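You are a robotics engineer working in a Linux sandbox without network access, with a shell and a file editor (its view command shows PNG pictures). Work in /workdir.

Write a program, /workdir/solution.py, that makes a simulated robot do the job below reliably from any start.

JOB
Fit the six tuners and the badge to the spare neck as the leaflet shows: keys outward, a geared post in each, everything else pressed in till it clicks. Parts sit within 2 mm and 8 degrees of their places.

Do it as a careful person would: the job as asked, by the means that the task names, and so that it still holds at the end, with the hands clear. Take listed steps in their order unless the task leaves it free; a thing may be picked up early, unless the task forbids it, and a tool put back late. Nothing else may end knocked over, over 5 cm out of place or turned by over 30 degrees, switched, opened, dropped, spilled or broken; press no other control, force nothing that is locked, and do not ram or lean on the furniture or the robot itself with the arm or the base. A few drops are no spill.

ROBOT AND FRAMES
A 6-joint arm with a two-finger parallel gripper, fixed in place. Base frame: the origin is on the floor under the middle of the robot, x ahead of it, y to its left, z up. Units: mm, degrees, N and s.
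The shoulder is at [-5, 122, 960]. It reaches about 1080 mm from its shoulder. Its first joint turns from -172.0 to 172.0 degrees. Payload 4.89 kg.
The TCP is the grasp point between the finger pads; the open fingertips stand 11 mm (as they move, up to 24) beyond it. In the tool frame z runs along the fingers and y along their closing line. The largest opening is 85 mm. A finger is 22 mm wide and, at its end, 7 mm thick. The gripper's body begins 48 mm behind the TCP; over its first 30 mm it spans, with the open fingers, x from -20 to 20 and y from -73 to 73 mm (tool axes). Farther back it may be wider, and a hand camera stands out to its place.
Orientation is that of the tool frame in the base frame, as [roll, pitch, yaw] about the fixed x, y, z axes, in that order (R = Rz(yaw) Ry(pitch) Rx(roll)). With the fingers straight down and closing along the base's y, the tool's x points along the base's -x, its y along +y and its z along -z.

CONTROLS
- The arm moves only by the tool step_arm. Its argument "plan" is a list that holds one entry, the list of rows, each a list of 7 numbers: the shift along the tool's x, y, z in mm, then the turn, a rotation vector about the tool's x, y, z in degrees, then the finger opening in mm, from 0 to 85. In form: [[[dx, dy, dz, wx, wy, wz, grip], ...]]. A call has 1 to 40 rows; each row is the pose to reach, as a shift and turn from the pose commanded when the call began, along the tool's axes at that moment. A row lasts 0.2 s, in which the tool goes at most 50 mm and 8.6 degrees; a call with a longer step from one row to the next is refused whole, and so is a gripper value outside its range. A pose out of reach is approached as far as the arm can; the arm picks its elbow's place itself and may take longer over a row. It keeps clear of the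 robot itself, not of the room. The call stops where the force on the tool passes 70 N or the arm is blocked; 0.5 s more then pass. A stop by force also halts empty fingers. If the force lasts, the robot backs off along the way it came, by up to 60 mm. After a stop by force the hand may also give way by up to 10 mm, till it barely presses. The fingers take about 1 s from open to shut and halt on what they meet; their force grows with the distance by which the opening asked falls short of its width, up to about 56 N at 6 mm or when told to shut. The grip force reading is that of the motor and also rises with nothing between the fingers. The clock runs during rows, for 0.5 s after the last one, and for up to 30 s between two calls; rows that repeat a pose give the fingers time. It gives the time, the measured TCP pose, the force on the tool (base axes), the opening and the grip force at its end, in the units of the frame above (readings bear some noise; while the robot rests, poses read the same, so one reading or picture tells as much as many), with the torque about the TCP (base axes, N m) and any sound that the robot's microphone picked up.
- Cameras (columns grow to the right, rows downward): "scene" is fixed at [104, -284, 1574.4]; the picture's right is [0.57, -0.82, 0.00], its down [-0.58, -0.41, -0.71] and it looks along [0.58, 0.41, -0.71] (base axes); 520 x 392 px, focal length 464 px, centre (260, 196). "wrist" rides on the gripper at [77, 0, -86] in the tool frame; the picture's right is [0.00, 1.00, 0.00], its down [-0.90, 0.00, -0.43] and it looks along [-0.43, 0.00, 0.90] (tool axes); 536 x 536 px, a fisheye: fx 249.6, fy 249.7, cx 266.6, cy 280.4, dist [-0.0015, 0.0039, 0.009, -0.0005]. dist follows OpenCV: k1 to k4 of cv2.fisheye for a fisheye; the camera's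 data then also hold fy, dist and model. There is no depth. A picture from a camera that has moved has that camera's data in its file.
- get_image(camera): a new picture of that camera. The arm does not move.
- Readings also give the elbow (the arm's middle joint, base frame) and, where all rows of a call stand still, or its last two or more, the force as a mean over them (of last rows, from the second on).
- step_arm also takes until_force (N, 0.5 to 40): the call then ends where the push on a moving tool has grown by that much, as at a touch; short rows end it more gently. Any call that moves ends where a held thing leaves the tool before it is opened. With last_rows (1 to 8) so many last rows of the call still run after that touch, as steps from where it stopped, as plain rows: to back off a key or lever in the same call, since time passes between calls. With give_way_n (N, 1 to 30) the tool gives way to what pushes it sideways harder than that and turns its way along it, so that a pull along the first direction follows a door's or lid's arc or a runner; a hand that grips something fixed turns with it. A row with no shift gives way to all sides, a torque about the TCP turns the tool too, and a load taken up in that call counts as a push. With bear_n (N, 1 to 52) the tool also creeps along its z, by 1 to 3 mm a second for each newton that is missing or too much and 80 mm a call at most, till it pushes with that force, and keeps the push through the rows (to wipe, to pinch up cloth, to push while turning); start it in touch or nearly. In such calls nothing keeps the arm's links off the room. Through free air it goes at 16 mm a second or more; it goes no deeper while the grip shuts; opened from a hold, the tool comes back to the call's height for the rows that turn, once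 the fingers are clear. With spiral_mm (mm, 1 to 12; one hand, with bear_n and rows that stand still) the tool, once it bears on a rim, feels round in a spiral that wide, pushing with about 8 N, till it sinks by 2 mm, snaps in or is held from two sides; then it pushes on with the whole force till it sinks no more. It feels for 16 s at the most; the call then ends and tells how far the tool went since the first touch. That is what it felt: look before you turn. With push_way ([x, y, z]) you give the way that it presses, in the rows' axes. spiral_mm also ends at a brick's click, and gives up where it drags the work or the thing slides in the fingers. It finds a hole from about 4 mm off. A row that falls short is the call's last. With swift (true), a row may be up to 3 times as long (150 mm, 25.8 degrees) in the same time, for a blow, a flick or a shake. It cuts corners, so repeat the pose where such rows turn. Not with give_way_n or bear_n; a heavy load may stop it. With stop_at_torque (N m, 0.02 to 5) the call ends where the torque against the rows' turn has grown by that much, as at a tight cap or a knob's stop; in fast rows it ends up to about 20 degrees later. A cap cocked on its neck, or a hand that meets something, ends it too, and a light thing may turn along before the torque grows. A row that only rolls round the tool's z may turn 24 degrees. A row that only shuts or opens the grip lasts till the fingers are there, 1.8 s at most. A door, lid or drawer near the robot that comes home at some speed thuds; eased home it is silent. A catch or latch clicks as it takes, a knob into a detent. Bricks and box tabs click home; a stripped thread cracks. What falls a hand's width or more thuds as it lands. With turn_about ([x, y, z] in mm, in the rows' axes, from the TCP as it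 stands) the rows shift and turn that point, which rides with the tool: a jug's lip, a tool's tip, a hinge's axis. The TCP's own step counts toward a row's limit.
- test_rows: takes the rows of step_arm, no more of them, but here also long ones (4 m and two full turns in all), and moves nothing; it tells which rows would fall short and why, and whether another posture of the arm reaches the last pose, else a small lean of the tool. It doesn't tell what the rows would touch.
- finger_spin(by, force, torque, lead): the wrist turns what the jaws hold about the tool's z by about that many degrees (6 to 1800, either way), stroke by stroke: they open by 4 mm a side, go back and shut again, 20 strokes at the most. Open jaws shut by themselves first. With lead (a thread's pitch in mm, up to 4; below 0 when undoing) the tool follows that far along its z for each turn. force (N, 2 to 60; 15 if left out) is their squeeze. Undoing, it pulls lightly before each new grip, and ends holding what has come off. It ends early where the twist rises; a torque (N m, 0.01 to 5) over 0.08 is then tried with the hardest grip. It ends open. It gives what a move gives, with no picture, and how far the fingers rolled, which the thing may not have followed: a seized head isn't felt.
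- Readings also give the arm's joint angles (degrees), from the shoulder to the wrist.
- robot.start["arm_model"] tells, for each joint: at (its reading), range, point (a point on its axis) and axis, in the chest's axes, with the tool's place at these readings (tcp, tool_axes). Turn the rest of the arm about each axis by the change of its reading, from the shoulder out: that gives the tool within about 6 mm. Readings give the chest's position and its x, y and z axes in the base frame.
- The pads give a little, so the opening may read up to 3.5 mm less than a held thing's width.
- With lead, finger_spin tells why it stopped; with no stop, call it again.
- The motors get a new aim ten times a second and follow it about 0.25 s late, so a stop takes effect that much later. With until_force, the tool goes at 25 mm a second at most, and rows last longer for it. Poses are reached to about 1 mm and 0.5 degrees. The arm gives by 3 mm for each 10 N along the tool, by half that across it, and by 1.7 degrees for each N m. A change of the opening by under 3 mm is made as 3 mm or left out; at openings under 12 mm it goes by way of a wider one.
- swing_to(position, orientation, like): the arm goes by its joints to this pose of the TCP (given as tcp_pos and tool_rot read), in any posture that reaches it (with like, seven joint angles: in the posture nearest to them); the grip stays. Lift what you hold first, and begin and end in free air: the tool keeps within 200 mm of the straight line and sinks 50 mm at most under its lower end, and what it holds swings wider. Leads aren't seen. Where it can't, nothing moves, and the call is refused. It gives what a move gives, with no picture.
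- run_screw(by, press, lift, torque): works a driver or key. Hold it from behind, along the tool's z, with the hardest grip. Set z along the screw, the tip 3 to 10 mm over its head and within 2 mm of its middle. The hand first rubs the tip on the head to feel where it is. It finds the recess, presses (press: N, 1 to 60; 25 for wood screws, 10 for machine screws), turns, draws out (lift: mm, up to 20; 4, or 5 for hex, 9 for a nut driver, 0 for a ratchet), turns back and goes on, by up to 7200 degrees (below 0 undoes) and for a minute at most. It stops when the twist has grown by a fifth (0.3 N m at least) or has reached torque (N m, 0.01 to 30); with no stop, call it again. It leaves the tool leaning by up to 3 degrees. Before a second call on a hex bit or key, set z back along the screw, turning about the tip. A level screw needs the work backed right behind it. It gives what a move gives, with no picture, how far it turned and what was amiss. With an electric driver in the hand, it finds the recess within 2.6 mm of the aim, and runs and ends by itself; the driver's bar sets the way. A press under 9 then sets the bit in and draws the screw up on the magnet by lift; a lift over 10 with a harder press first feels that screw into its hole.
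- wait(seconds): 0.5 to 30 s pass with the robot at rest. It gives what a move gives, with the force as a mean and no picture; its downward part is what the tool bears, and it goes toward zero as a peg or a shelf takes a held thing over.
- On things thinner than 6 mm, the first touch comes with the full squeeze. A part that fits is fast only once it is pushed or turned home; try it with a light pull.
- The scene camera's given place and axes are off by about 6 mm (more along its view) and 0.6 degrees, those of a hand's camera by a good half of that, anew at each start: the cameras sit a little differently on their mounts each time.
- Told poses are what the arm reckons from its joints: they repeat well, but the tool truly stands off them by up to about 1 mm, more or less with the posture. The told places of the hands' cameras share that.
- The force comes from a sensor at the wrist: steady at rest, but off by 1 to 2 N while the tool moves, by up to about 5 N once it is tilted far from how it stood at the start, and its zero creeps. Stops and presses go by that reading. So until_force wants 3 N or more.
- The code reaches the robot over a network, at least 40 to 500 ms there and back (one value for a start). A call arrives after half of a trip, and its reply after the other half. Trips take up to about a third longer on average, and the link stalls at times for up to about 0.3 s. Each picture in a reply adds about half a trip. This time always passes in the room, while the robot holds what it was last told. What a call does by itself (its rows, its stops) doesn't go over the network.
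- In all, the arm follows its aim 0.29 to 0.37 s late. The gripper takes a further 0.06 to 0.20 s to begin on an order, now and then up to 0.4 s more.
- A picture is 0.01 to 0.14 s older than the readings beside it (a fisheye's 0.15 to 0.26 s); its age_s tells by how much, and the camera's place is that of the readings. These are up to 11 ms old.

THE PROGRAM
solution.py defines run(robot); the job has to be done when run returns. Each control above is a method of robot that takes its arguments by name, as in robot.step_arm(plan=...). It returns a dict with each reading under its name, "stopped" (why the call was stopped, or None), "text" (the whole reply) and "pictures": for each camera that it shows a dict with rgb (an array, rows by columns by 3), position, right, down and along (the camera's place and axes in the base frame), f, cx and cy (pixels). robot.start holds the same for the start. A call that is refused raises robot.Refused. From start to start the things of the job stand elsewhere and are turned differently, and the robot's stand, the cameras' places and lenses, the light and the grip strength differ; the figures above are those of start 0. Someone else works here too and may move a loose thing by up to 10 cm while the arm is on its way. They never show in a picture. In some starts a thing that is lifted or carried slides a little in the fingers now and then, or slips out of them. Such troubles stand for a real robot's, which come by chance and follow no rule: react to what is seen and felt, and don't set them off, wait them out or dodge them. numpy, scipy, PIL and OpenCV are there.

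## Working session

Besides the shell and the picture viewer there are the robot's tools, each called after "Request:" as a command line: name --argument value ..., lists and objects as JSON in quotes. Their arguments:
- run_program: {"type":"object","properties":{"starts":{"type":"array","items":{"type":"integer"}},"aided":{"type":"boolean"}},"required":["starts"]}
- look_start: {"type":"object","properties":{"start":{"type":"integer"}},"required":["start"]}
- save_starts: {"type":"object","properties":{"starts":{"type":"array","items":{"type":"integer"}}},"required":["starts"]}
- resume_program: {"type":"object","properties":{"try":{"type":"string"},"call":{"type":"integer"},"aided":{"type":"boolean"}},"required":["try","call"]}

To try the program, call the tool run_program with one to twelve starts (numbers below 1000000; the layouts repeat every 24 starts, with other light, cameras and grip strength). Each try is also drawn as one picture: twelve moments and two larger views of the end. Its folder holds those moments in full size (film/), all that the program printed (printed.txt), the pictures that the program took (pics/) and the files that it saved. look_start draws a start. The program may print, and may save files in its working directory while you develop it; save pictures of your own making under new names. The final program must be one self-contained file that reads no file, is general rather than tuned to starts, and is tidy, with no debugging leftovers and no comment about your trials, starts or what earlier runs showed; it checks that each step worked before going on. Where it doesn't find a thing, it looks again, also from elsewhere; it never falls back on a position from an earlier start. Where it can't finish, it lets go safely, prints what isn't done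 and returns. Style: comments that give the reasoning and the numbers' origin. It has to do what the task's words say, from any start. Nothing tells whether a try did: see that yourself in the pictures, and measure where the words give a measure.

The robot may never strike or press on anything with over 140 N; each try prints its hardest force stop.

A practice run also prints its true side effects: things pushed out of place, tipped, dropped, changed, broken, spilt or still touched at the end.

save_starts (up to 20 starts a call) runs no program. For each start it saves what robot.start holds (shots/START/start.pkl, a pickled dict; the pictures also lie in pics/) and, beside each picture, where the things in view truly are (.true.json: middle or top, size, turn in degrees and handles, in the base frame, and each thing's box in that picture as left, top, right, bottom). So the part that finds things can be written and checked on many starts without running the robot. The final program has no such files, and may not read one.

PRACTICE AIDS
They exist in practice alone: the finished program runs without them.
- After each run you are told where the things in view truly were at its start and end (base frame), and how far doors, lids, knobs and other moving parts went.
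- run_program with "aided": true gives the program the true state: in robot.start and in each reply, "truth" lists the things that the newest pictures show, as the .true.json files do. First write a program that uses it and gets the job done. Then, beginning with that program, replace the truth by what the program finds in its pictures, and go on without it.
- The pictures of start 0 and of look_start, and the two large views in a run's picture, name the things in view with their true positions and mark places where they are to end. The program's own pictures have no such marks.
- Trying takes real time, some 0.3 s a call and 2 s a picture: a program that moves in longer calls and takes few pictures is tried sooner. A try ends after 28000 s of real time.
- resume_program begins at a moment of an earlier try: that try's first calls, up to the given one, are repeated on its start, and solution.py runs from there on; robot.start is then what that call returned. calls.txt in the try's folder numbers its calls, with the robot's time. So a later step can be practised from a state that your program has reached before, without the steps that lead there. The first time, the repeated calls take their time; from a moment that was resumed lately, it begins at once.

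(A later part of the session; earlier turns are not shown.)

```bash
cd /workdir; cat src/25_things.py src/30_view.py src/40_matching.py
```

```text
# ---------------------------------------------------------------- the things of the job
# All sizes were measured in close pictures from several sides.

class Kind(Shape):
    """A kind of part. Its z is the axis it is fitted along; z = 0 is the face that rests on its seat.

    wall is the round wall to grip (radius, low, high) and lead how far the part travels inside
    its seat. ups tells which of its directions points up in each way it can lie on a level face.
    Only a keyed part has a right way round.
    """

    def __init__(self, name, count, solids, marks, wall, lead, ups, keyed=False):
        super().__init__(solids, marks)
        self.name, self.count, self.wall, self.lead = name, count, wall, lead
        self.ups, self.keyed = unit(ups), keyed

    def lying(self, up):
        """Its frames all the way round with this direction up, on z = 0, the middle over the origin."""
        # 7.5 degrees move no point of a part by more than twice the blur of an edge.
        yaws = np.arange(0, 360, 7.5 if self.keyed or abs(up[2]) < 0.999 else 360)
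        axes = turn(EZ * yaws[:, None]) @ swing(up, EZ)
        places = -axes @ self.middle
        places[:, 2] = -(self.hull @ up).min()
        return pose(places, axes)


def tuner(name, side):
    """The key points along y. A bass tuner (side 1) has its barrel at -x and its locating tab at +x."""
    barrel = pose((-11.5 * side, 0, 5), turn(-90 * EX))
    key = [(x - 11.5 * side, y) for x, y in mirrored([(3.9, 25.5), (10.8, 33.3), (6.85, 42.9)])]
    solids = [rod(9.1, 0, 14.7), rod(4.8, -9.7, 0), Solid(4, -6.5, 17.4, barrel), Solid(2, 17.4, 25.5, barrel),
              Solid(key, 2.25, 7.75), rod(3.6, 0, 2.5, 12.1 * side, -4), rod(1.3, -4, 0, 12.1 * side, -4)]
    # The faces of its convex hull on which it balances.
    ups = np.array([(0.33, -0.14, 0.93), (0.72, 0.13, 0.68), (0.07, -0.27, 0.96), (-0.69, -0.35, 0.64),
                    (-0.88, -0.34, -0.33), (0.03, -0.18, -0.98), (0.17, 0.98, 0)]) * (side, 1, 1)
    return Kind(name, 3, solids, [ring(6.8, 14.7)], (9.1, 0, 14.7), 10, ups, keyed=True)


TREBLE, BASS = tuner("treble tuner", -1), tuner("bass tuner", 1)
POST = Kind("post", 6, [rod(6.5, 0, 9), rod(3, -36, 0)], [], (6.4, 0, 9), 36, [EZ, (1, 0, 0.09), -EZ])
CAP = Kind("cap", 6, [rod(11.2, -5, 3)], [ring(9.2, -5)], (11.2, -5, 3), 5, [EZ, -EZ, EX])
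BADGE = Kind("badge", 1, [rod(11, 0, 8), rod(5.8, -6, 0)], [ring(7.3, 8)], (11, 0, 8), 6,
             [EZ, (0.74, 0, 0.67), -EZ, EX])
KINDS = TREBLE, BASS, POST, CAP, BADGE  # in the leaflet's order

# The neck's frame: on the bench, under the middle of the six bores, x away from the robot, y to the heel.
HEAD_TOP = 49
BORES = lattice([22, -22], [-44.1, 0, 44.1], [HEAD_TOP])
BADGE_HOLE = np.array([0, -83.1, HEAD_TOP])
NECK_OUTLINE = [(0, -108), (25, -100), (43, -84), (39, 0), (41, 66), (22, 95), (28, 535)]  # half width, y
HEAD_HOLES = Shape([], [ring(4.7, z, x, y) for x, y, z in BORES] + [ring(6, HEAD_TOP, *BADGE_HOLE[:2])]
                   + [ring(1.55, z, x - 4 * np.sign(x), y + 12) for x, y, z in BORES],
                   spacing=1.3, unseen=[box((-40, 40), (-90, 60), (40, 48))])
NECK = Shape([Solid(mirrored(NECK_OUTLINE[:6]), 33, HEAD_TOP), box((-20, 20), (-118, -85), (0, 34)),
              Solid(mirrored([(22, 80), (31, 537)]), 0, 46)]
             + [solid for y in (150, 420) for solid in
                (box((-45, 45), (y - 21, y + 21), (0, 22)), box((-45, 45), (y - 10, y + 10), (0, 50)),
                 rod(4.5, 0, 55, -36, y), rod(4.5, 0, 55, 36, y))], spacing=4.0)


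class Holder(Shape):
    """A loose wooden holder; sockets tells where each kind of part may stand in it."""

    def __init__(self, solids, marks, sockets, unseen=()):
        super().__init__(solids, marks, 3.0, unseen)
        self.sockets = sockets


TRAY_HOLES = lattice([0], np.arange(-125, 126, 50), [20])
RACK_ROW = np.arange(-107.5, 108, 43)
TRAY = Holder([box((-48, 48), (-155, 155), (0, 20))], [ring(4.75, z, x, y) for x, y, z in TRAY_HOLES],
              {TREBLE: TRAY_HOLES, BASS: TRAY_HOLES})
RACK = Holder([box((-130, 130), (7, 48), (0, 40)), box((-130, 130), (-48, 7), (0, 11))],
              [ring(3.3, 40, x, 28) for x in RACK_ROW],
              {POST: lattice(RACK_ROW, [28], [40]), CAP: lattice(RACK_ROW, [-24.5], [24])})
BLOCK = Holder([box((-22.5, 22.5), (-22.5, 22.5), (0, 14))], [ring(6, 14)], {BADGE: np.array([[0.0, 0, 14]])})
# The leaflet is an A3 tent card. It is found by its foot, the only part that every view shows.
LEAFLET = Shape([], [Stroke((0, -211, 0), (0, 211, 0))] + [Stroke((0, y, 0), (28, y, 60)) for y in (-211, 211)],
                4.0, [leaning_profile([(0, 0), (272, 127), (0, 218)], -211, 211)])
# What the hand must stay out of: the bench itself, the drum sampler with its leads and its sign
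# beside the neck's tip, the walls behind and to the left, and the cupboard in that corner.
BENCH_TOP = box((-268, 425), (-1000, 690), (-40, 0))
SURROUNDINGS = Shape([
    box((-42, 104), (-700, -422), (0, 80)),
    leaning_profile([(0, 125), (85, 120), (345, 283), (345, 312), (0, 312)], -700, -266),
    box((440, 600), (-1000, 900), (-700, 1500)), box((-1500, 600), (685, 900), (-700, 1500)),
    box((-1500, -415), (490, 900), (-700, 1500))], spacing=60.0)


def seats(kind):
    """Where the parts of a kind belong, in the neck's frame. The keys point outward."""
    if kind is BADGE:
        return [pose(BADGE_HOLE)]
    if kind.keyed:
        side = 1 if kind is TREBLE else -1
        return [flat_pose(*bore, -90 * side) for bore in BORES if bore[0] * side > 0]
    # A post's gear lies on the cup's floor, a cap on its rim.
    return [pose(bore + EZ * (5.7 if kind is POST else 14.9)) for bore in BORES]


# ---------------------------------------------------------------- pictures

WAYS = 8
FAINT = 0.08  # log contrast per pixel that counts as half an edge; grain and noise give about 0.03


def sample(image, pixels):
    """Bilinear values of an image at an array of (column, row) places; 0 outside."""
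    flat = np.asarray(pixels, np.float32).reshape(-1, 2)
    count = len(flat)
    # cv2.remap wants a map of under 32767 on each side.
    width = 4096 if count > 4096 else max(count, 1)
    grid = np.zeros((max(-(-count // width), 1) * width, 2), np.float32)
    grid[:count] = flat
    values = cv2.remap(image, grid.reshape(-1, width, 2), None, cv2.INTER_LINEAR)
    return values.reshape((-1,) + image.shape[2:])[:count].reshape(np.shape(pixels)[:-1] + image.shape[2:])


class View:
    """One picture, with its camera's pose (x right, y down, z along the view)."""

    def __init__(self, picture, camera=None, tool=None, opening=85.0):
        self.rgb = np.asarray(picture["rgb"])[..., :3]
        self.focal = np.array([picture["f"], picture.get("fy", picture["f"])], float)
        self.centre = np.array([picture["cx"], picture["cy"]], float)
        self.dist = np.array(picture["dist"]) if picture.get("model") == "fisheye" else None
        self.camera = told_camera(picture) if camera is None else camera
        self.tool, self.opening = tool, opening
        # Logarithms make contrasts the same in sun and in shade; the offset
        # keeps the grain of dark pixels from looking like edges.
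        self.log = cv2.GaussianBlur(np.log(self.rgb.astype(np.float32) + 20), (0, 0), 0.7)

    @property
    def eye(self):
        return self.camera[:3, 3]

    def project(self, points, camera=None):
        camera = self.camera if camera is None else camera
        local = (np.asarray(points, float) - camera[:3, 3]) @ camera[:3, :3]
        if self.dist is None:
            scale = 1 / np.maximum(local[..., 2], 1e-3)
        else:
            radius = np.maximum(np.hypot(local[..., 0], local[..., 1]), 1e-9)
            theta = np.minimum(np.arctan2(radius, local[..., 2]), 1.8)
            scale = theta * np.polyval([*self.dist[::-1], 1], theta ** 2) / radius
        return self.centre + self.focal * local[..., :2] * scale[..., None]

    def usable(self):
        """1 where the picture shows the room, 0 behind the hand and outside the lens's circle."""
        mask = np.zeros(self.rgb.shape[:2], np.uint8)
        mask[3:-3, 3:-3] = 1
        if self.tool is not None:
            mask *= np.hypot(*(np.indices(mask.shape)[::-1].T - self.centre).T) < 1.14 * self.focal[0]
            fingers, links, body = hand(round(self.opening))
            for solid in fingers.solids + links.solids + body.solids[:1]:
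                pixels = self.project(carry(self.tool, solid.surface(8.0)))
                cv2.fillConvexPoly(mask, cv2.convexHull(np.rint(pixels).astype(np.int32)), 0)
        return cv2.erode(mask, np.ones((5, 5), np.uint8))

    def shows(self, points):
        return sample(self.usable, self.project(points)) > 0

    def edges(self):
        """Per pixel, the squared contrast as a vector at twice the angle of the edge's normal."""
        x, y = (cv2.Sobel(self.log, -1, *way, ksize=1) / 2 for way in ((1, 0), (0, 1)))
        return np.dstack([(x * x - y * y).sum(2), 2 * (x * y).sum(2)])

    def layers(self):
        """How clearly an edge runs each of WAYS ways, in bytes. Clutter that runs all ways cancels."""
        size = np.hypot(self.edges[..., 0], self.edges[..., 1]) + 1e-9
        ways = np.arange(WAYS) * 2 * np.pi / WAYS
        along = np.maximum(self.edges @ np.float32([np.cos(ways), np.sin(ways)]) / size[..., None], 0) ** 2
        layers = cv2.dilate(along * (size / (size + FAINT ** 2) * self.usable)[..., None], np.ones((3, 3)))
        layers -= 0.7 * cv2.blur(layers.mean(2), (9, 9))[..., None]
        return np.uint8(np.clip(100 + 150 * layers, 0, 255))

    def busy(self):
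        """How densely strong edges run in more than one way, as they do on a tuner."""
        size = np.hypot(self.edges[..., 0], self.edges[..., 1])[..., None]
        weight = self.usable[..., None] / (size + 4 * FAINT ** 2)
        mean = cv2.GaussianBlur(np.dstack([size, self.edges]) * weight, (0, 0), 6)
        return mean[..., 0] - np.hypot(mean[..., 1], mean[..., 2])

    def redness(self):
        """Crimson is well over 0, gold under 0, wood and grey near 0, in warm or cold light."""
        return self.log[..., 0] - 2 * self.log[..., 1] + self.log[..., 2]


def told_camera(picture):
    axes = np.array([picture["right"], picture["down"], picture["along"]], float).T
    return pose(picture["position"], Rotation.from_matrix(axes).as_matrix())


# ---------------------------------------------------------------- matching shapes to pictures
# Polished brass and chrome mirror the room, so colours tell little. Their edges stay put.

def spread(count):
    """Evenly spread directions (a Fibonacci spiral on the sphere)."""
    z = 1 - (2 * np.arange(count) + 1) / count
    around = np.arange(count) * np.pi * (3 - 5 ** 0.5)
    return np.c_[np.sqrt(1 - z * z) * np.cos(around), np.sqrt(1 - z * z) * np.sin(around), z]


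SIGHTS = spread(600)
LEVEL = 8, 8, 0.1, 0.01, 0.01, 5  # the slack of a thing that stands flat on the bench


@functools.cache
def sketch(shape, sight):
    """A fixed number of outline points and tangents, as seen from one of SIGHTS."""
    points, tangents = shape.outline(shape.middle + 250 * SIGHTS[sight])
    return np.hstack([points, tangents])[np.linspace(0, len(points) - 1, 110).astype(int)]


def normals_in(view, points, tangents):
    pixels = view.project(points)
    along = unit(view.project(points + 0.05 * tangents) - pixels)
    return pixels, along[..., ::-1] * (1, -1)


def search(shape, frames, views, reach, step=1.3):
    """Score each frame at all level shifts up to reach. Returns (score, frame) for each.

    A picture is laid out on the level plane through the shape, where a shift of the shape is
    nearly a shift of its outline. So one outline serves for all shifts.
    """
    cells = int(np.ceil(reach / step))
    span = 2 * cells + 1
    total = np.zeros((len(frames), span, span), np.float32)
    for view in views:
        toward = carry(inverse(frames), view.eye[None])[:, 0] - shape.middle
        drawn = np.array([sketch(shape, sight) for sight in (toward @ SIGHTS.T).argmax(1)])
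        points = carry(frames, drawn[..., :3])
        normals = normals_in(view, points, drawn[..., 3:] @ np.swapaxes(frames[:, :3, :3], 1, 2))[1]
        ways = np.rint(np.arctan2(normals[..., 1], normals[..., 0]) * WAYS / np.pi).astype(int) % WAYS
        rays, level = points - view.eye, np.median(points[..., 2])
        spots = view.eye[:2] + rays[..., :2] * (level - view.eye[2]) / np.minimum(rays[..., 2:], -30)
        spots = np.rint(spots / step).astype(int)
        low, high = spots.min((0, 1)), spots.max((0, 1))
        xs, ys = (np.arange(a - cells, b + cells + 1) * step for a, b in zip(low, high))
        pixels = view.project(lattice(xs, ys, [level])).reshape(len(xs), len(ys), 2)
        pixels = np.clip(pixels, 0, np.array(view.rgb.shape[1::-1]) - 1)
        plane = np.ascontiguousarray(np.moveaxis(sample(view.layers, pixels), 2, 0))
        windows = np.lib.stride_tricks.sliding_window_view(plane, (span, span), (1, 2))
        spots -= low
        for k in range(0, len(frames), 100):
            batch = slice(k, k + 100)
            total[batch] += windows[ways[batch], spots[batch, :, 0], spots[batch, :, 1]].sum(1, dtype=np.uint16)
    total = total.reshape(len(frames), -1)
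    shifts = (np.c_[np.unravel_index(total.argmax(1), (span, span))] - cells) * step
    scores = (total.max(1) / (len(views) * drawn.shape[1]) - 100) / 150
    return scores, shifted(frames, np.c_[shifts, np.zeros(len(frames))])


def hidden(points, eye, hiders):
    """Whether each point is behind one of these (shape, frame) pairs."""
    behind = np.zeros(np.shape(points)[:-1], bool)
    for shape, frame in hiders:
        back = inverse(frame)
        behind |= shape.hides(carry(back, points).reshape(-1, 3), carry(back, eye)).reshape(behind.shape)
    return behind


def measure(shape, frame, view, reach, hiders):
    """Look for an edge within reach pixels across each outline point that should be in sight.

    Returns the points, how their pixels move across the edge per mm, the edges' offsets in
    pixels, and the edges' strengths from 0 to 1.
    """
    points, tangents = shape.outline(carry(inverse(frame), view.eye))
    points, tangents = carry(frame, points), tangents @ frame[:3, :3].T
    shown = view.shows(points) & ~hidden(points, view.eye, hiders)
    points = points[shown]
    pixels, normals = normals_in(view, points, tangents[shown])
    rates = ((view.project(points[:, None] + 0.1 * np.eye(3)) - pixels[:, None]) * normals[:, None]).sum(2) * 10
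    steps = np.arange(-np.ceil(reach) - 1, np.ceil(reach) + 1.5)
    edges = sample(view.edges, pixels[:, None] + steps[:, None] * normals[:, None])
    double = np.c_[normals[:, 0] ** 2 - normals[:, 1] ** 2, 2 * normals.prod(1)]
    contrast = np.sqrt(np.maximum((edges * double[:, None]).sum(2), 0))
    before, here, after = contrast[:, :-2], contrast[:, 1:-1], contrast[:, 2:]
    offsets = steps[1:-1] + np.clip((after - before) / np.maximum(2 * (2 * here - before - after), 1e-6), -0.5, 0.5)
    strengths = ((here >= before) & (here > after)) * here ** 2 / (here ** 2 + FAINT ** 2)
    best = np.arange(len(points)), (strengths * np.exp(-(offsets / reach) ** 2)).argmax(1)
    return points, rates, offsets[best], strengths[best]


def refine(shape, frame, views, reaches=(3, 3, 2, 2, 1.5), hiders=(), slack=(5, 5, 5, 10, 10, 10), axes=np.eye(3)):
    """Draw the shape's outline onto the edges by Gauss-Newton steps. Returns (score, frame).

    slack is how far the first guess may be off, in mm and degrees along and about these axes.
    The score is the share of the outline that lies on edges.
    """
    both = np.kron(np.eye(2), axes)
    prior = both @ np.diag(1 / np.square(slack, dtype=float)) @ both.T
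    frame, moved = frame @ pose(shape.middle), np.zeros(6)
    for reach in (*reaches, None):
        found = [measure(shape, frame @ pose(-shape.middle), view, reach or 1.5, hiders) for view in views]
        points, rates, offsets, strengths = (np.concatenate(column) for column in zip(*found))
        if reach is None:
            score = (strengths / (1 + offsets ** 4)).sum() / (len(points) + 10)
            return score, frame @ pose(-shape.middle)
        slopes = np.c_[rates, np.radians(np.cross(points - frame[:3, 3], rates))]
        weighted = slopes.T * strengths / (1 + (offsets / (0.5 * reach)) ** 2)
        step = np.linalg.solve(weighted @ slopes + prior, weighted @ offsets - prior @ moved)
        frame, moved = nudged(frame, step), moved + step
```

```bash
cd /workdir; cat src/50_arm.py src/60_bench.py
```

```text
# ---------------------------------------------------------------- the arm

class Linkage:
    """Closed-form inverse kinematics, with the lengths read from the robot's own model."""

    def __init__(self, start):
        model = start["arm_model"]
        chest = pose(start["chest position"], np.array(start["chest axes"], float).T)
        turning = [i for i, axis in enumerate(model["axis"]) if np.any(axis)]
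        base, shoulder, elbow, wrist1, wrist2, _ = carry(chest, np.array(model["point"])[turning])
        across = chest[:3, :3] @ model["axis"][turning[1]]
        tcp = carry(chest, model["tcp"])
        along = chest[:3, :3] @ model["tool_axes"][2]
        self.base = np.array([base[0], base[1], shoulder[2]])
        self.upper = np.linalg.norm(np.cross(elbow - shoulder, across))
        self.fore = np.linalg.norm(np.cross(wrist1 - elbow, across))
        self.side = (wrist2 - base) @ across
        self.hand = (tcp - wrist2) @ along
        self.link = np.linalg.norm(tcp - self.hand * along - wrist2)
        self.limits = np.array(model["range"], float)[turning]

    def wrist(self, place, along):
        """The wrist's centre, the first joint's angle, and the shoulder's and fifth joint's axes."""
        centre = place - self.hand * along
        offset = centre - self.base
        first = np.arctan2(offset[..., 1], offset[..., 0]) - np.arcsin(
            np.clip(self.side / np.hypot(offset[..., 0], offset[..., 1]), -1, 1))
        across = np.stack([-np.sin(first), np.cos(first), 0 * first], -1)
        return centre, first, across, unit(np.cross(along, across))

    def solve(self, tools):
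        """Joint angles (elbow up), whether they are in range, and points along the links."""
        x, along = tools[..., :3, 0], tools[..., :3, 2]
        centre, first, across, fifth = self.wrist(tools[..., :3, 3], along)
        out = np.cross(across, EZ)
        wrist2 = centre - self.link * fifth
        ahead, up = ((wrist2 - self.base) * out).sum(-1), wrist2[..., 2] - self.base[2]
        bend = np.arccos(np.clip((ahead ** 2 + up ** 2 - self.upper ** 2 - self.fore ** 2)
                                 / (2 * self.upper * self.fore), -1, 1))
        lean = np.arctan2(ahead, up) - np.arctan2(self.fore * np.sin(bend),
                                                  self.upper + self.fore * np.cos(bend))
        fourth = lean + bend + np.arctan2(fifth[..., 2], (fifth * out).sum(-1))
        roll = np.arctan2((np.cross(x, fifth) * along).sum(-1), -(x * fifth).sum(-1))
        joints = np.degrees(np.stack(
            [first, lean, bend, fourth, np.radians(angle(along, across)), roll], -1))
        # Spare travel for corrections; a nearly straight elbow or wrist cannot follow them.
        fine = ((joints > self.limits[:, 0] + 6) & (joints < self.limits[:, 1] - 6)).all(-1)
        fine &= (joints[..., 2] > 16) & (abs(joints[..., 4] - 90) < 65)
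        elbow = self.base + self.upper * (np.sin(lean)[..., None] * out + np.cos(lean)[..., None] * EZ)
        wrist1 = wrist2 - self.side * across
        links = np.stack([centre, centre - 35 * along, centre + 50 * along, wrist2, wrist2 - 35 * fifth,
                          wrist1, wrist1 - 25 * across]
                         + [wrist1 + (elbow - wrist1) * k for k in (0.2, 0.4, 0.6, 0.8, 1.0)], -2)
        return joints, fine, links

    def path(self, start, goal, pace):
        """Poses along the straight line to goal, at most pace mm and 8 degrees apart.

        The last joint's angle is interpolated, so the hand never tries to turn through its stop.
        """
        rolls = [self.solve(tool)[0][5] for tool in (start, goal)]
        tilt = turn_of(swing(start[:3, 2], goal[:3, 2]))
        count = max(int(np.ceil(np.linalg.norm(goal[:3, 3] - start[:3, 3]) / pace)), 1)
        while True:
            share = np.arange(count + 1)[:, None] / count
            place = start[:3, 3] + share * (goal[:3, 3] - start[:3, 3])
            along = turn(share * tilt) @ start[:3, 2]
            fifth = self.wrist(place, along)[3]
            roll = np.radians(rolls[0] + share * (rolls[1] - rolls[0]))
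            x = -fifth * np.cos(roll) - np.cross(along, fifth) * np.sin(roll)
            tools = pose(place, np.stack([x, np.cross(along, x), along], -1))
            steps = turn_of((inverse(tools[:-1]) @ tools[1:])[:, :3, :3])
            if np.linalg.norm(steps, axis=1).max() <= 8:
                return tools[1:]
            count += 1


class Arm:
    """The robot's controls in terms of base-frame poses."""

    def __init__(self, robot):
        self.robot = robot
        self.linkage = Linkage(robot.start)
        self.reading = robot.start
        self.aim = self.tool
        self.opening = float(np.clip(self.width, 0, 85))
        self.mount = inverse(self.tool) @ told_camera(robot.start["pictures"]["wrist"])
        self.snaps = 0

    @property
    def tool(self):
        return pose(self.reading["tcp_pos"],
                    Rotation.from_euler("xyz", self.reading["tool_rot"], degrees=True).as_matrix())

    @property
    def width(self):
        return self.reading["grip_width"]

    def send(self, tools, **options):
        """One call through these poses. Returns why it stopped early, or None."""
        steps = inverse(self.aim) @ np.asarray(tools)
        rows = np.c_[steps[:, :3, 3], turn_of(steps[:, :3, :3]), np.full(len(steps), self.opening)]
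        self.reading = self.robot.step_arm(plan=[rows.tolist()], **options)
        self.snaps += any(line.startswith("heard") and ("snap" in line or "click" in line)
                          for line in self.reading["text"].splitlines())
        stopped = self.reading["stopped"]
        # Rows count from the commanded pose, which is not told. After a stop it is near the
        # measured one; else drawing it half way there averages out the 0.5 mm of scatter.
        place = self.tool[:3, 3]
        if not (stopped or options):
            place = (place + tools[-1][:3, 3]) / 2
        self.aim = pose(place, self.tool[:3, :3])
        return stopped

    def move(self, *goals, pace=40.0):
        """Go through the goals on straight lines. Returns why it stopped early, or None."""
        tools, start = [], self.aim
        for goal in goals:
            tools.extend(self.linkage.path(start, goal, pace))
            start = goal
        # The arm lags by up to 0.37 s; with the repeated row it is at rest for a picture.
        tools.append(tools[-1])
        while tools:
            # A rotation vector is only clear under half a turn.
            turns = np.linalg.norm(turn_of(self.aim[:3, :3].T @ np.array(tools)[:40, :3, :3]), axis=1)
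            count = int(np.argmax(turns > 165)) or len(turns)
            stopped = self.send(tools[:count])
            if stopped:
                return stopped
            tools = tools[count:]
        return None

    def grip(self, opening):
        self.opening = float(opening)
        return self.send([self.aim] * 2)

    def look(self):
        picture = self.robot.get_image(camera="wrist")["pictures"]["wrist"]
        return View(picture, self.tool @ self.mount, self.tool, self.width)


# ---------------------------------------------------------------- what stands where

SEEN = 0.3  # share of the outline on edges; true parts reach 0.35 to 0.75, stray edges up to about 0.35


@dataclasses.dataclass(eq=False)
class Thing:
    shape: Shape
    frame: np.ndarray
    score: float = 0.0

    @property
    def middle(self):
        return carry(self.frame, self.shape.middle)

    def distance(self, points):
        return self.shape.distance(carry(inverse(self.frame), points))

    def overlaps(self, other):
        """Whether the two claim the same room, beyond touching."""
        return np.linalg.norm(self.middle - other.middle) < 50 and any(
            (a.distance(carry(b.frame, b.shape.surface)) < 1).mean() > 0.2 for a, b in ((self, other), (other, self)))

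    def solids(self):
        return [solid.placed(self.frame) for solid in self.shape.solids]

    def yellowness(self, views):
        """Brass reads 0.16 or more in any light, pearl 0.05 or less."""
        values = []
        for view in views:
            points = self.shape.surface
            points = carry(self.frame, points[~self.shape.hides(points, carry(inverse(self.frame), view.eye))])
            values.append(-np.median(sample(view.redness(), view.project(0.8 * points + 0.2 * self.middle))))
        return np.median(values)


class Bench:
    """The neck, the holders and the parts, as last seen."""

    # Where to begin the search for each, in the neck's frame.
    USUAL = {TRAY: (-155, 200), RACK: (-55, -200), BLOCK: (-155, -60), LEAFLET: (175, 60)}

    def __init__(self, frame):
        self.frame = frame
        self.neck, self.surroundings = Thing(NECK, frame), Thing(SURROUNDINGS, frame)
        self.fixtures, self.loose, self.fitted = {}, [], []

    def hiders(self, near):
        things = [self.neck, *self.fixtures.values(), *self.fitted]
        return [(thing.shape, thing.frame) for thing in things if thing.distance(near) < 70]

    def best_views(self, views, point, count):
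        """The nearest views that show this point, those blinded by glare last."""
        hiders, around = self.hiders(point), point + 12 * np.array([EX, -EX, EY, -EY])
        near = [view for view in views if np.linalg.norm(view.eye - point) < 420 and view.shows(around).all()]
        near.sort(key=lambda view: np.linalg.norm(view.eye - point)
                  + 150 * (sample(view.rgb, view.project(around)).min() > 235))
        return list(itertools.islice((view for view in near if not hidden(point, view.eye, hiders)), count))

    def find_fixtures(self, views):
        """Returns whether all of them were seen."""
        self.fixtures, found = {}, {}
        for shape, usual in self.USUAL.items():
            tries = []
            for x, y in lattice([-80, 0, 80], [-80, 0, 80]) + usual:
                frames = self.frame @ np.array([flat_pose(x, y, 0, yaw) for yaw in np.arange(-24, 24.1, 1.5)])
                near = self.best_views(views, carry(self.frame, (x, y, 10)), 8)
                if near:
                    scores, frames = search(shape, frames, near, 42, 2.0)
                    tries.append((scores.max(), frames[scores.argmax()]))
            fits = []
            for _, frame in sorted(tries, key=lambda one: -one[0])[:3]:
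                near = self.best_views(views, frame[:3, 3] + 10 * EZ, 8)
                scores, frames = search(shape, frame @ np.array([flat_pose(0, 0, 0, yaw) for yaw in range(-3, 4)]),
                                        near, 12)
                fits.append(refine(shape, frames[scores.argmax()], near, (5, 4, 3, 2, 2), slack=LEVEL))
            score, frame = max(fits, key=lambda one: one[0], default=(0, None))
            if score > 0.15:
                found[shape] = Thing(shape, frame, score)
        self.fixtures = found
        return len(found) == len(self.USUAL)

    def floors(self, spot):
        """The heights on which a part may lie near this spot of the bench."""
        heights = {0}
        for thing in (self.neck, *self.fixtures.values()):
            if thing.shape is not LEAFLET:
                for solid in thing.shape.solids[:3]:
                    if solid.distance(carry(inverse(thing.frame), spot + EZ * solid.high)) < 12:
                        heights.add(solid.high)
        return sorted(heights)

    def free(self, spots):
        """Whether these spots lie on the bench, and outside the leaflet, the sign and the sampler."""
        big = [self.surroundings] + [t for t in self.fixtures.values() if t.shape is LEAFLET]
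        return ((np.min([thing.distance(spots + 10 * EZ) for thing in big], 0) > -10)
                & (carry(inverse(self.frame), spots)[..., 0] > -266))

    def busy_spots(self, views, grid, wanted, count):
        total = weight = 1e-9
        points = grid + 12 * EZ
        for view in views:
            pixels = view.project(points)
            share = sample(view.usable, pixels) * (200 / np.linalg.norm(points - view.eye, axis=-1)) ** 6
            total, weight = total + share * np.log(sample(view.busy, pixels) + 0.02), weight + share
        busy = ndimage.gaussian_filter(np.exp(total / weight) * (weight > 0.01) * wanted, 3)
        peaks = (busy == ndimage.maximum_filter(busy, 7)) & (busy > 0.05)
        return grid[peaks][np.argsort(-busy[peaks])[:count]]

    def guesses(self, kind, views, spots, reach, ups):
        """Coarse matches of a kind of part in the holders' sockets and lying near these spots."""
        lying = np.concatenate([kind.lying(up) for up in ups])
        upright = pose(axes=kind.lying(EZ)[:, :3, :3])
        trials = [(shifted(lying, spot + EZ * floor), reach) for spot in spots for floor in self.floors(spot)]
        for holder in self.fixtures.values():
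            for socket in getattr(holder.shape, "sockets", {}).get(kind, ()):
                socket = carry(holder.frame, socket)
                if (np.linalg.norm(spots - socket, axis=1) < reach + 50).any():
                    trials.append((shifted(upright, socket), 4))
        found = []
        for frames, reach in trials:
            top = carry(frames[0], kind.middle) + 8 * EZ
            near = self.best_views(views, top, 4)
            if len(near) >= 2:
                scores, frames = search(kind, frames, near, reach)
                found += [Thing(kind, frames[k], scores[k]) for k in np.argsort(-scores)[:2]]
        return found

    def fit(self, thing, views):
        """The thing drawn onto the edges in the nearest views; its score is 0 if it is not there."""
        kind = thing.shape
        near = self.best_views(views, thing.middle + 8 * EZ, 5)
        if len(near) < 2:
            return Thing(kind, thing.frame)
        # A flat disc's outline tells little about its tilt, and it seldom has any.
        disc = kind in (CAP, BADGE)
        score, frame = refine(kind, thing.frame, near, hiders=self.hiders(thing.middle),
                              slack=(4, 4, 0.4, 0.3, 0.3, 10) if disc else (4, 4, 2, 10, 10, 10))
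        thing = Thing(kind, frame, score)
        if disc and (thing.yellowness(near) > 0.11) != (kind is CAP) or not self.free(thing.middle):
            thing.score = 0
        return thing

    def best_fits(self, guesses, views, count):
        """Fit the best guesses, a few at most at each place."""
        chosen = []
        for guess in sorted(guesses, key=lambda thing: -thing.score):
            rivals = sum(np.linalg.norm(guess.middle - other.middle) < 10 for other in chosen)
            if len(chosen) < count and rivals < (3 if guess.shape.keyed else 2):
                chosen.append(guess)
        return [self.fit(guess, views) for guess in chosen]

    def admit(self, found):
        """Enter what was found in the list of loose parts, the clearest first, with a few doubtful spares."""
        things, self.loose = sorted(self.loose + found, key=lambda thing: -thing.score), []
        for thing in things:
            if (thing.score > SEEN and self.missing(thing.shape) > -2
                    and not any(thing.overlaps(other) for other in self.loose + self.fitted)):
                self.loose.append(thing)

    def missing(self, kind):
        return kind.count - sum(thing.shape is kind for thing in self.loose + self.fitted)

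    def find_parts(self, views, kinds, centre=None, radius=np.inf, thorough=False):
        """Search the bench, or a round piece of it. Unless thorough, only for parts right side up."""
        xs, ys = np.arange(-270, 300, 3), np.arange(-420, 620, 3)
        grid = carry(self.frame, lattice(xs, ys, [0])).reshape(len(xs), len(ys), 3)
        wanted = self.free(grid)
        if centre is not None:
            wanted &= np.linalg.norm((grid - centre)[..., :2], axis=-1) < radius
        tiles = grid[6::13, 6::13][wanted[6::13, 6::13]]
        found = []
        for kind in kinds:
            if kind.keyed:
                spots = self.busy_spots(views, grid, wanted, 24)
                guesses = self.guesses(kind, views, spots, 15, kind.ups[:None if thorough else 2])
            else:
                guesses = self.guesses(kind, views, tiles, 21, kind.ups[:None if thorough else 1])
            found += self.best_fits(guesses, views, 30 if kind.keyed or thorough else 16)
        self.admit(found)

    def solids(self, but=()):
        """All that the hand must keep clear of."""
        things = [self.neck, self.surroundings, *self.fixtures.values(), *self.fitted, *self.loose]
        if LEAFLET not in self.fixtures:
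            things += [Thing(LEAFLET, self.frame @ flat_pose(110, y, 0)) for y in (-40, 160)]
        return [BENCH_TOP.placed(self.frame)] + [s for thing in things if thing not in but for s in thing.solids]
```

```bash
cd /workdir; cat src/70_planning.py; cat t_plan.py
```

```text
# ---------------------------------------------------------------- planning

class Cloud:
    """Surface points in small bundles, so that most of them need not be tested one by one."""

    def __init__(self, *groups):
        """Each group is (points, margin); the margin covers the gaps between the points."""
        bundles = [(bundle, margin) for points, margin in groups for bundle in self.split(points)]
        self.points, self.margins = (np.array(column) for column in zip(*bundles))
        self.centres = (self.points.min(1) + self.points.max(1)) / 2
        self.radii = np.linalg.norm(self.points - self.centres[:, None], axis=2).max(1) + self.margins

    def split(self, points, size=40):
        if len(points) <= size:
            return [np.resize(points, (size, 3))]
        order = np.argsort(points[:, np.ptp(points, axis=0).argmax()])
        return [bundle for half in np.array_split(points[order], 2) for bundle in self.split(half)]

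    def clearance(self, frames, solids, enough):
        """For each frame, the least distance to the solids, capped at enough."""
        least = np.full(len(frames), float(enough))
        centres = carry(frames, self.centres)
        reach = (np.linalg.norm(self.centres, axis=1) + self.radii).max() + enough
        for solid in solids:
            near = np.flatnonzero((least > -3) & (solid.distance(frames[:, :3, 3]) < reach))
            if len(near):
                rows, bundles = np.nonzero(solid.distance(centres[near]) - self.radii < least[near, None])
                gaps = solid.distance(carry(frames[near[rows]], self.points[bundles])).min(1) - self.margins[bundles]
                np.minimum.at(least, near[rows], gaps)
        return least


@functools.cache
def hand_cloud(opening):
    return Cloud(*zip((shape.surface for shape in hand(opening)), (0, 2, 5)))


@functools.cache
def part_cloud(kind):
    return Cloud((kind.surface, 0))


def crowding(clearance):
    """The cost of a clearance. Under 1 mm is within the arm's own error."""
    return np.where(clearance < 0.9, np.inf, 7 / np.maximum(clearance, 0.9))


SPINS = pose(axes=turn(EZ * np.arange(0, 360, 15)[:, None]))
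GAPE = 9       # the fingers open this much wider than a part: three times the usual error on each side
APPROACH = 30  # the last stretch to and from a grip runs along the fingers
SAFE = 78      # height over the bench for travel; the tallest thing, a fitted cap, stands 67 high


@dataclasses.dataclass
class Pinch:
    """Tool poses in a part's frame that grip it across one width, and what each costs in itself."""
    width: int
    tools: np.ndarray
    costs: np.ndarray


@functools.cache
def wall_pinch(kind):
    """Grips on the round wall. The fingers may lean, so that a part that lies askew goes in upright."""
    radius, low, high = kind.wall
    width = round(2 * radius)
    tip = fingertip(width)
    lean, aside, depth = lattice(np.arange(-170, 181, 10), [-7.5, -4, 0, 4, 7.5], [0.5, 2.5, 4, 7]).T
    anchors = EZ * np.where(abs(lean) <= 90, high - 4, low + 4)[:, None]
    tools = pose(anchors, turn(EY * (180 + lean[:, None]))) @ pose(np.c_[-aside, 0 * aside, depth - tip])
    wall = carry(inverse(tools), EZ * np.arange(low + 0.125, high, 0.25)[:, None])
    # The pads meet the wall on a line; the longer that is, the less the part can swivel.
    length = 0.25 * ((abs(wall[..., 0]) < 10.5) & (wall[..., 2] < tip - 0.4)).sum(1)
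    tools, costs = tools[length >= 4], (14 / np.maximum(length, 1) + (aside / 8) ** 2)[length >= 4]
    if kind.keyed:
        tools, costs = (SPINS[:, None] @ tools).reshape(-1, 4, 4), np.tile(costs, len(SPINS))
        room = [hand_cloud(opening).clearance(tools, kind.solids[2:], 4) for opening in (width, width + GAPE)]
        costs = costs + 0.6 * crowding(np.minimum(*room))
    return Pinch(width, tools[np.isfinite(costs)], costs[np.isfinite(costs)])


@functools.cache
def key_pinch(kind):
    """Grips on the flat faces of a tuner's key. They serve only to fetch it out of a corner."""
    key, width = kind.solids[4], 6
    around, depth = lattice(np.arange(-105, 106, 15), [-4, -2, 1, 5]).T
    tools = (pose((*key.corners.mean(0), (key.low + key.high) / 2), turn(EZ * around[:, None]) @ turn(90 * EX))
             @ pose(EZ * (depth - fingertip(width))[:, None]))
    tools, costs = np.concatenate([tools, tools @ SPINS[12]]), np.tile(20 / (depth + 10), 2) + 3
    costs = costs + crowding(hand_cloud(width + GAPE).clearance(tools, kind.solids[:3], 4))
    return Pinch(width, tools[np.isfinite(costs)], costs[np.isfinite(costs)])


@dataclasses.dataclass
class Plan:
    cost: float
    width: int = 0
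    pick: np.ndarray = None    # the tool's pose as it grips
    target: np.ndarray = None  # the part's frame as it is let go


class Planner:
    def __init__(self, arm, bench):
        self.arm, self.bench = arm, bench

    def room(self, tools, opening, solids, enough):
        """The hand's and the arm's clearance at each pose; below 0 where it is out of reach."""
        _, fine, links = self.arm.linkage.solve(tools)
        least = np.full(len(tools), -9.0)
        if fine.any():
            # The wrist's and the forearm's housings are under 55 mm in radius.
            arm = np.min([solid.distance(links[fine]).min(1) for solid in solids], 0) - 55
            least[fine] = np.minimum(arm, hand_cloud(round(opening)).clearance(tools[fine], solids, enough))
        return least

    def height(self, frames, shape):
        """How far the shape's lowest point is over the bench."""
        return (frames[..., 2, :3] @ shape.hull.T).min(-1) + frames[..., 2, 3] - self.bench.frame[2, 3]

    def aloft(self, tools, opening, load=None):
        """The tool poses raised until the fingers and their load are at a safe height."""
        lowest = self.height(tools, hand(round(opening))[0])
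        if load:
            lowest = np.minimum(lowest, self.height(tools @ load.frame, load.shape))
        return shifted(tools, EZ * np.maximum(SAFE - lowest, 0)[..., None])

    def turning(self, tools):
        """How many degrees the last joint must turn to get there, and whether it is in reach."""
        joints, fine, _ = self.arm.linkage.solve(tools)
        return abs(joints[..., 5] - self.arm.linkage.solve(self.arm.tool)[0][5]), fine

    def effort(self, tools, width, easy_tilt, most_tilt):
        """What a pose costs before its neighbours are minded: its tilt, and the turn to get there."""
        tilts = angle(tools[..., :3, 2], -EZ)
        costs = np.full(tilts.shape, np.inf)
        live = tilts < most_tilt
        live[live] = self.height(tools[live], hand(width + GAPE)[0]) > 0.9
        turns, fine = self.turning(tools[live])
        fine &= self.turning(self.aloft(tools[live], width))[1]
        costs[live] = np.where(fine, (tilts[live] / easy_tilt) ** 2 + turns / 150, np.inf)
        return costs

    def crowded(self, tools, costs, width, solids):
        """These costs, with that of the room round the fingers: open, shut, and on their ways in and out."""
        live = np.isfinite(costs)
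        tools, least = tools[live], np.full(live.sum(), 7.0)
        back = tools @ pose(-APPROACH * EZ)
        for poses, opening in ((tools, width + GAPE), (tools, width), (back, width + GAPE),
                               (self.aloft(back, width), width + GAPE), (shifted(tools, 25 * EZ), width)):
            fits = least > 0.9
            if fits.any():
                least[fits] = np.minimum(least[fits], self.room(poses[fits], opening, solids, 7))
        costs = costs.copy()
        costs[live] += crowding(least)
        return costs

    def grasp(self, thing, pinch, targets, solids, easy_tilt=15, most_tilt=63):
        """The best grip that takes the thing from where it lies to one of the target frames, or None."""
        spins = SPINS[:1] if thing.shape.keyed else SPINS
        picks = thing.frame @ spins @ pinch.tools[:, None]
        pick_costs = self.effort(picks, pinch.width, 35, 63)
        usable = np.isfinite(pick_costs.min(1))
        picks, pick_costs, own = picks[usable], pick_costs[usable], pinch.costs[usable]
        targets = (np.array(targets)[:, None] @ spins).reshape(-1, 4, 4)
        places = targets @ pinch.tools[usable, None]
        place_costs = self.effort(places, pinch.width, easy_tilt, most_tilt)
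        # Clearances are slow to work out, so the grips are tried in order of their lower bounds.
        bounds = own + pick_costs.min(1) + place_costs.min(1) + 2 * crowding(7)
        order, size, best = np.argsort(bounds), 240 // len(spins), Plan(np.inf)
        for batch in (order[k:k + size] for k in range(0, len(order), size)):
            if bounds[batch[0]] >= best.cost:
                break
            here = self.crowded(picks[batch], pick_costs[batch], pinch.width, solids)
            so_far = (own[batch] + here.min(1))[:, None] + place_costs[batch]
            worth = (so_far + crowding(7) < best.cost) & (so_far <= np.sort(so_far)[:, :24].max(1, keepdims=True))
            totals = self.crowded(places[batch], np.where(worth, so_far, np.inf), pinch.width, solids)
            k, j = np.unravel_index(totals.argmin(), totals.shape)
            if totals[k, j] < best.cost:
                pick = picks[batch[k], here[k].argmin()]
                best = Plan(totals[k, j], pinch.width, pick, places[batch[k], j] @ inverse(pick) @ thing.frame)
        return best if best.pick is not None else None

    def way_out(self, thing, solids):
        """The sideways shift that frees a part from under an overhang before it is lifted."""
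        shifts = np.vstack([np.zeros(3)] + [SPINS[::2, :3, 0] * far for far in (8, 16, 26, 38)])
        lifts = (shifts[:, None] + EZ * np.arange(8, 70, 8)[:, None])
        slides = shifts[:, None] * np.linspace(0.25, 1, 4)[:, None] + 3 * EZ
        steps = np.concatenate([lifts, slides], 1)
        frames = pose(thing.frame[:3, 3] + steps.reshape(-1, 3), thing.frame[:3, :3])
        room = part_cloud(thing.shape).clearance(frames, solids, 2).reshape(steps.shape[:2])
        merit = room[:, :lifts.shape[1]].min(1) + np.minimum(room[:, lifts.shape[1]:].min(1), 0)
        return shifts[np.argmax(merit - np.linalg.norm(shifts, axis=1) / 10)]

    def free_spots(self, count):
        """Open places on the near side of the bench, to lay a part down."""
        spots = carry(self.bench.frame, lattice(np.arange(-215, -70, 10), np.arange(-130, 440, 10), [8]))
        room = np.min([solid.distance(spots) for solid in self.bench.solids()[1:]], 0)
        merit = np.minimum(room, 50) - np.maximum(np.linalg.norm(spots - self.arm.linkage.base, axis=1) - 800, 0) / 5
        chosen = []
        for _ in range(count):
            chosen.append(spots[merit.argmax()] - 8 * EZ)
            merit[np.linalg.norm(spots - chosen[-1], axis=1) < 40] = -np.inf
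        return chosen

    def route(self, goal, load=None):
        """Waypoints to the goal that keep the arm, the hand and its load clear, or None."""
        start, opening = self.arm.aim, max(self.arm.width, 0)
        # A floor over the parts also clears those that have not been seen.
        solids = self.bench.solids() + [box((-300, 425), (-700, 690), (0, 52)).placed(self.bench.frame)]
        hub = carry(self.bench.frame, (-130, 30, 220))

        def room(tools):
            least = self.room(tools, min(opening, 85), solids, 10)
            return np.minimum(least, part_cloud(load.shape).clearance(tools @ load.frame, solids, 10)) if load else least

        def detours(tool):
            return [[]] + [[shifted(tool, share * (hub - tool[:3, 3]) + 20 * EZ)] for share in (0.12, 0.4, 1)]

        needed = min(room(np.array([start, goal])).min(), 10) - 1.5
        upright = [tool_pose(hub, yaw_of(self.bench.frame))]
        ways = sorted(itertools.product(enumerate(detours(start)), ([], upright), enumerate(detours(goal))),
                      key=lambda way: way[0][0] + way[2][0] + 5 * len(way[1]))
        for (_, first), middle, (_, last) in ways:
            stops = [start, *first, *middle, *last, goal]
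            tools = np.concatenate([self.arm.linkage.path(a, b, 12) for a, b in zip(stops, stops[1:])])
            if room(tools).min() > max(needed, -1.5):
                return stops[1:]
        return None

    def outlook(self, point, like, distance=72, side=0, avoid=()):
        """A safe tool pose that shows the point clear of the fingers, turned as near as may be like this one.

        None if there is none. It keeps 55 mm from the eyes to avoid, so that views differ.
        """
        axes = np.array([like[:3, :3]] + [tool_pose((0, 0, 0), yaw_of(self.bench.frame) + yaw, tilt)[:3, :3] for yaw, tilt
                                          in lattice(np.arange(0, 360, 15), [-15, 0, 12, 24, 36, 46])])
        offsets = np.array([(ahead, across, distance + more) for ahead, across, more
                            in lattice([30, -10], [side, -side, 0], [0, 35])])
        tools = pose(point - np.einsum("aij,oj->aoi", axes, offsets), axes[:, None]).reshape(-1, 4, 4)
        costs = np.linalg.norm(turn_of(like[:3, :3].T @ axes), axis=1)[:, None] + np.abs(offsets - offsets[0]).sum(1) / 3
        eyes = (tools @ self.arm.mount)[:, :3, 3]
        good = self.turning(tools)[1] & (self.height(tools, hand(85)[0]) > 62)
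        for eye in avoid:
            good &= np.linalg.norm(eyes - eye, axis=1) > 55
        order = np.argsort(np.where(good, costs.ravel(), np.inf))[:good.sum()]
        solids, hiders = self.bench.solids(), self.bench.hiders(point)
        for batch in (order[k:k + 30] for k in range(0, len(order), 30)):
            for k in batch[self.room(tools[batch], 85, solids, 15) > 14]:
                if not hidden(point, eyes[k], hiders):
                    return tools[k]
        return None
from lib import *
class R: pass
for s,p in ((6,(-61,123)),(7,(-43,211)),(8,(-60,256)),(12,(-46,302)),(16,(-61,299)),(18,(-44,236)),(19,(66,43)),(20,(-61,172)),(22,(-44,355)),(3,(188,-241))):
    B,V,T=bench(s); X=carry(B.frame,(*p,12)); t=min(B.loose,key=lambda t:np.linalg.norm(t.middle-X)); k=t.shape
    r=R(); r.start=pickle.load(open(f'shots/{s}/start.pkl','rb')); P=Planner(Arm(r),B); so=B.solids(but=[t]); o=f'{s}'
    def d(p,t0): return ' none' if p is None else f' {p.cost:.0f}({angle(p.pick[:3,2],-EZ):.0f},{angle((p.target@inverse(t.frame)@p.pick)[:3,2],-EZ):.0f}) {time.time()-t0:.1f}s'
    t0=time.time(); o+=' direct'+d(P.grasp(t,wall_pinch(k),[shifted(B.frame@seats(k)[0],EZ*13*(k is POST))],so),t0)
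    up=k.ups[np.argmax(k.ups@t.frame[2,:3])]; tg=np.concatenate([shifted(k.lying(up)[::4],x) for x in P.free_spots(2)])
    for pn in (wall_pinch,key_pinch)[:1+k.keyed]:
        t0=time.time(); o+=' '+pn.__name__+d(P.grasp(t,pn(k),tg,so,35),t0)
    print(o,P.way_out(t,so[1:]),flush=True)
```

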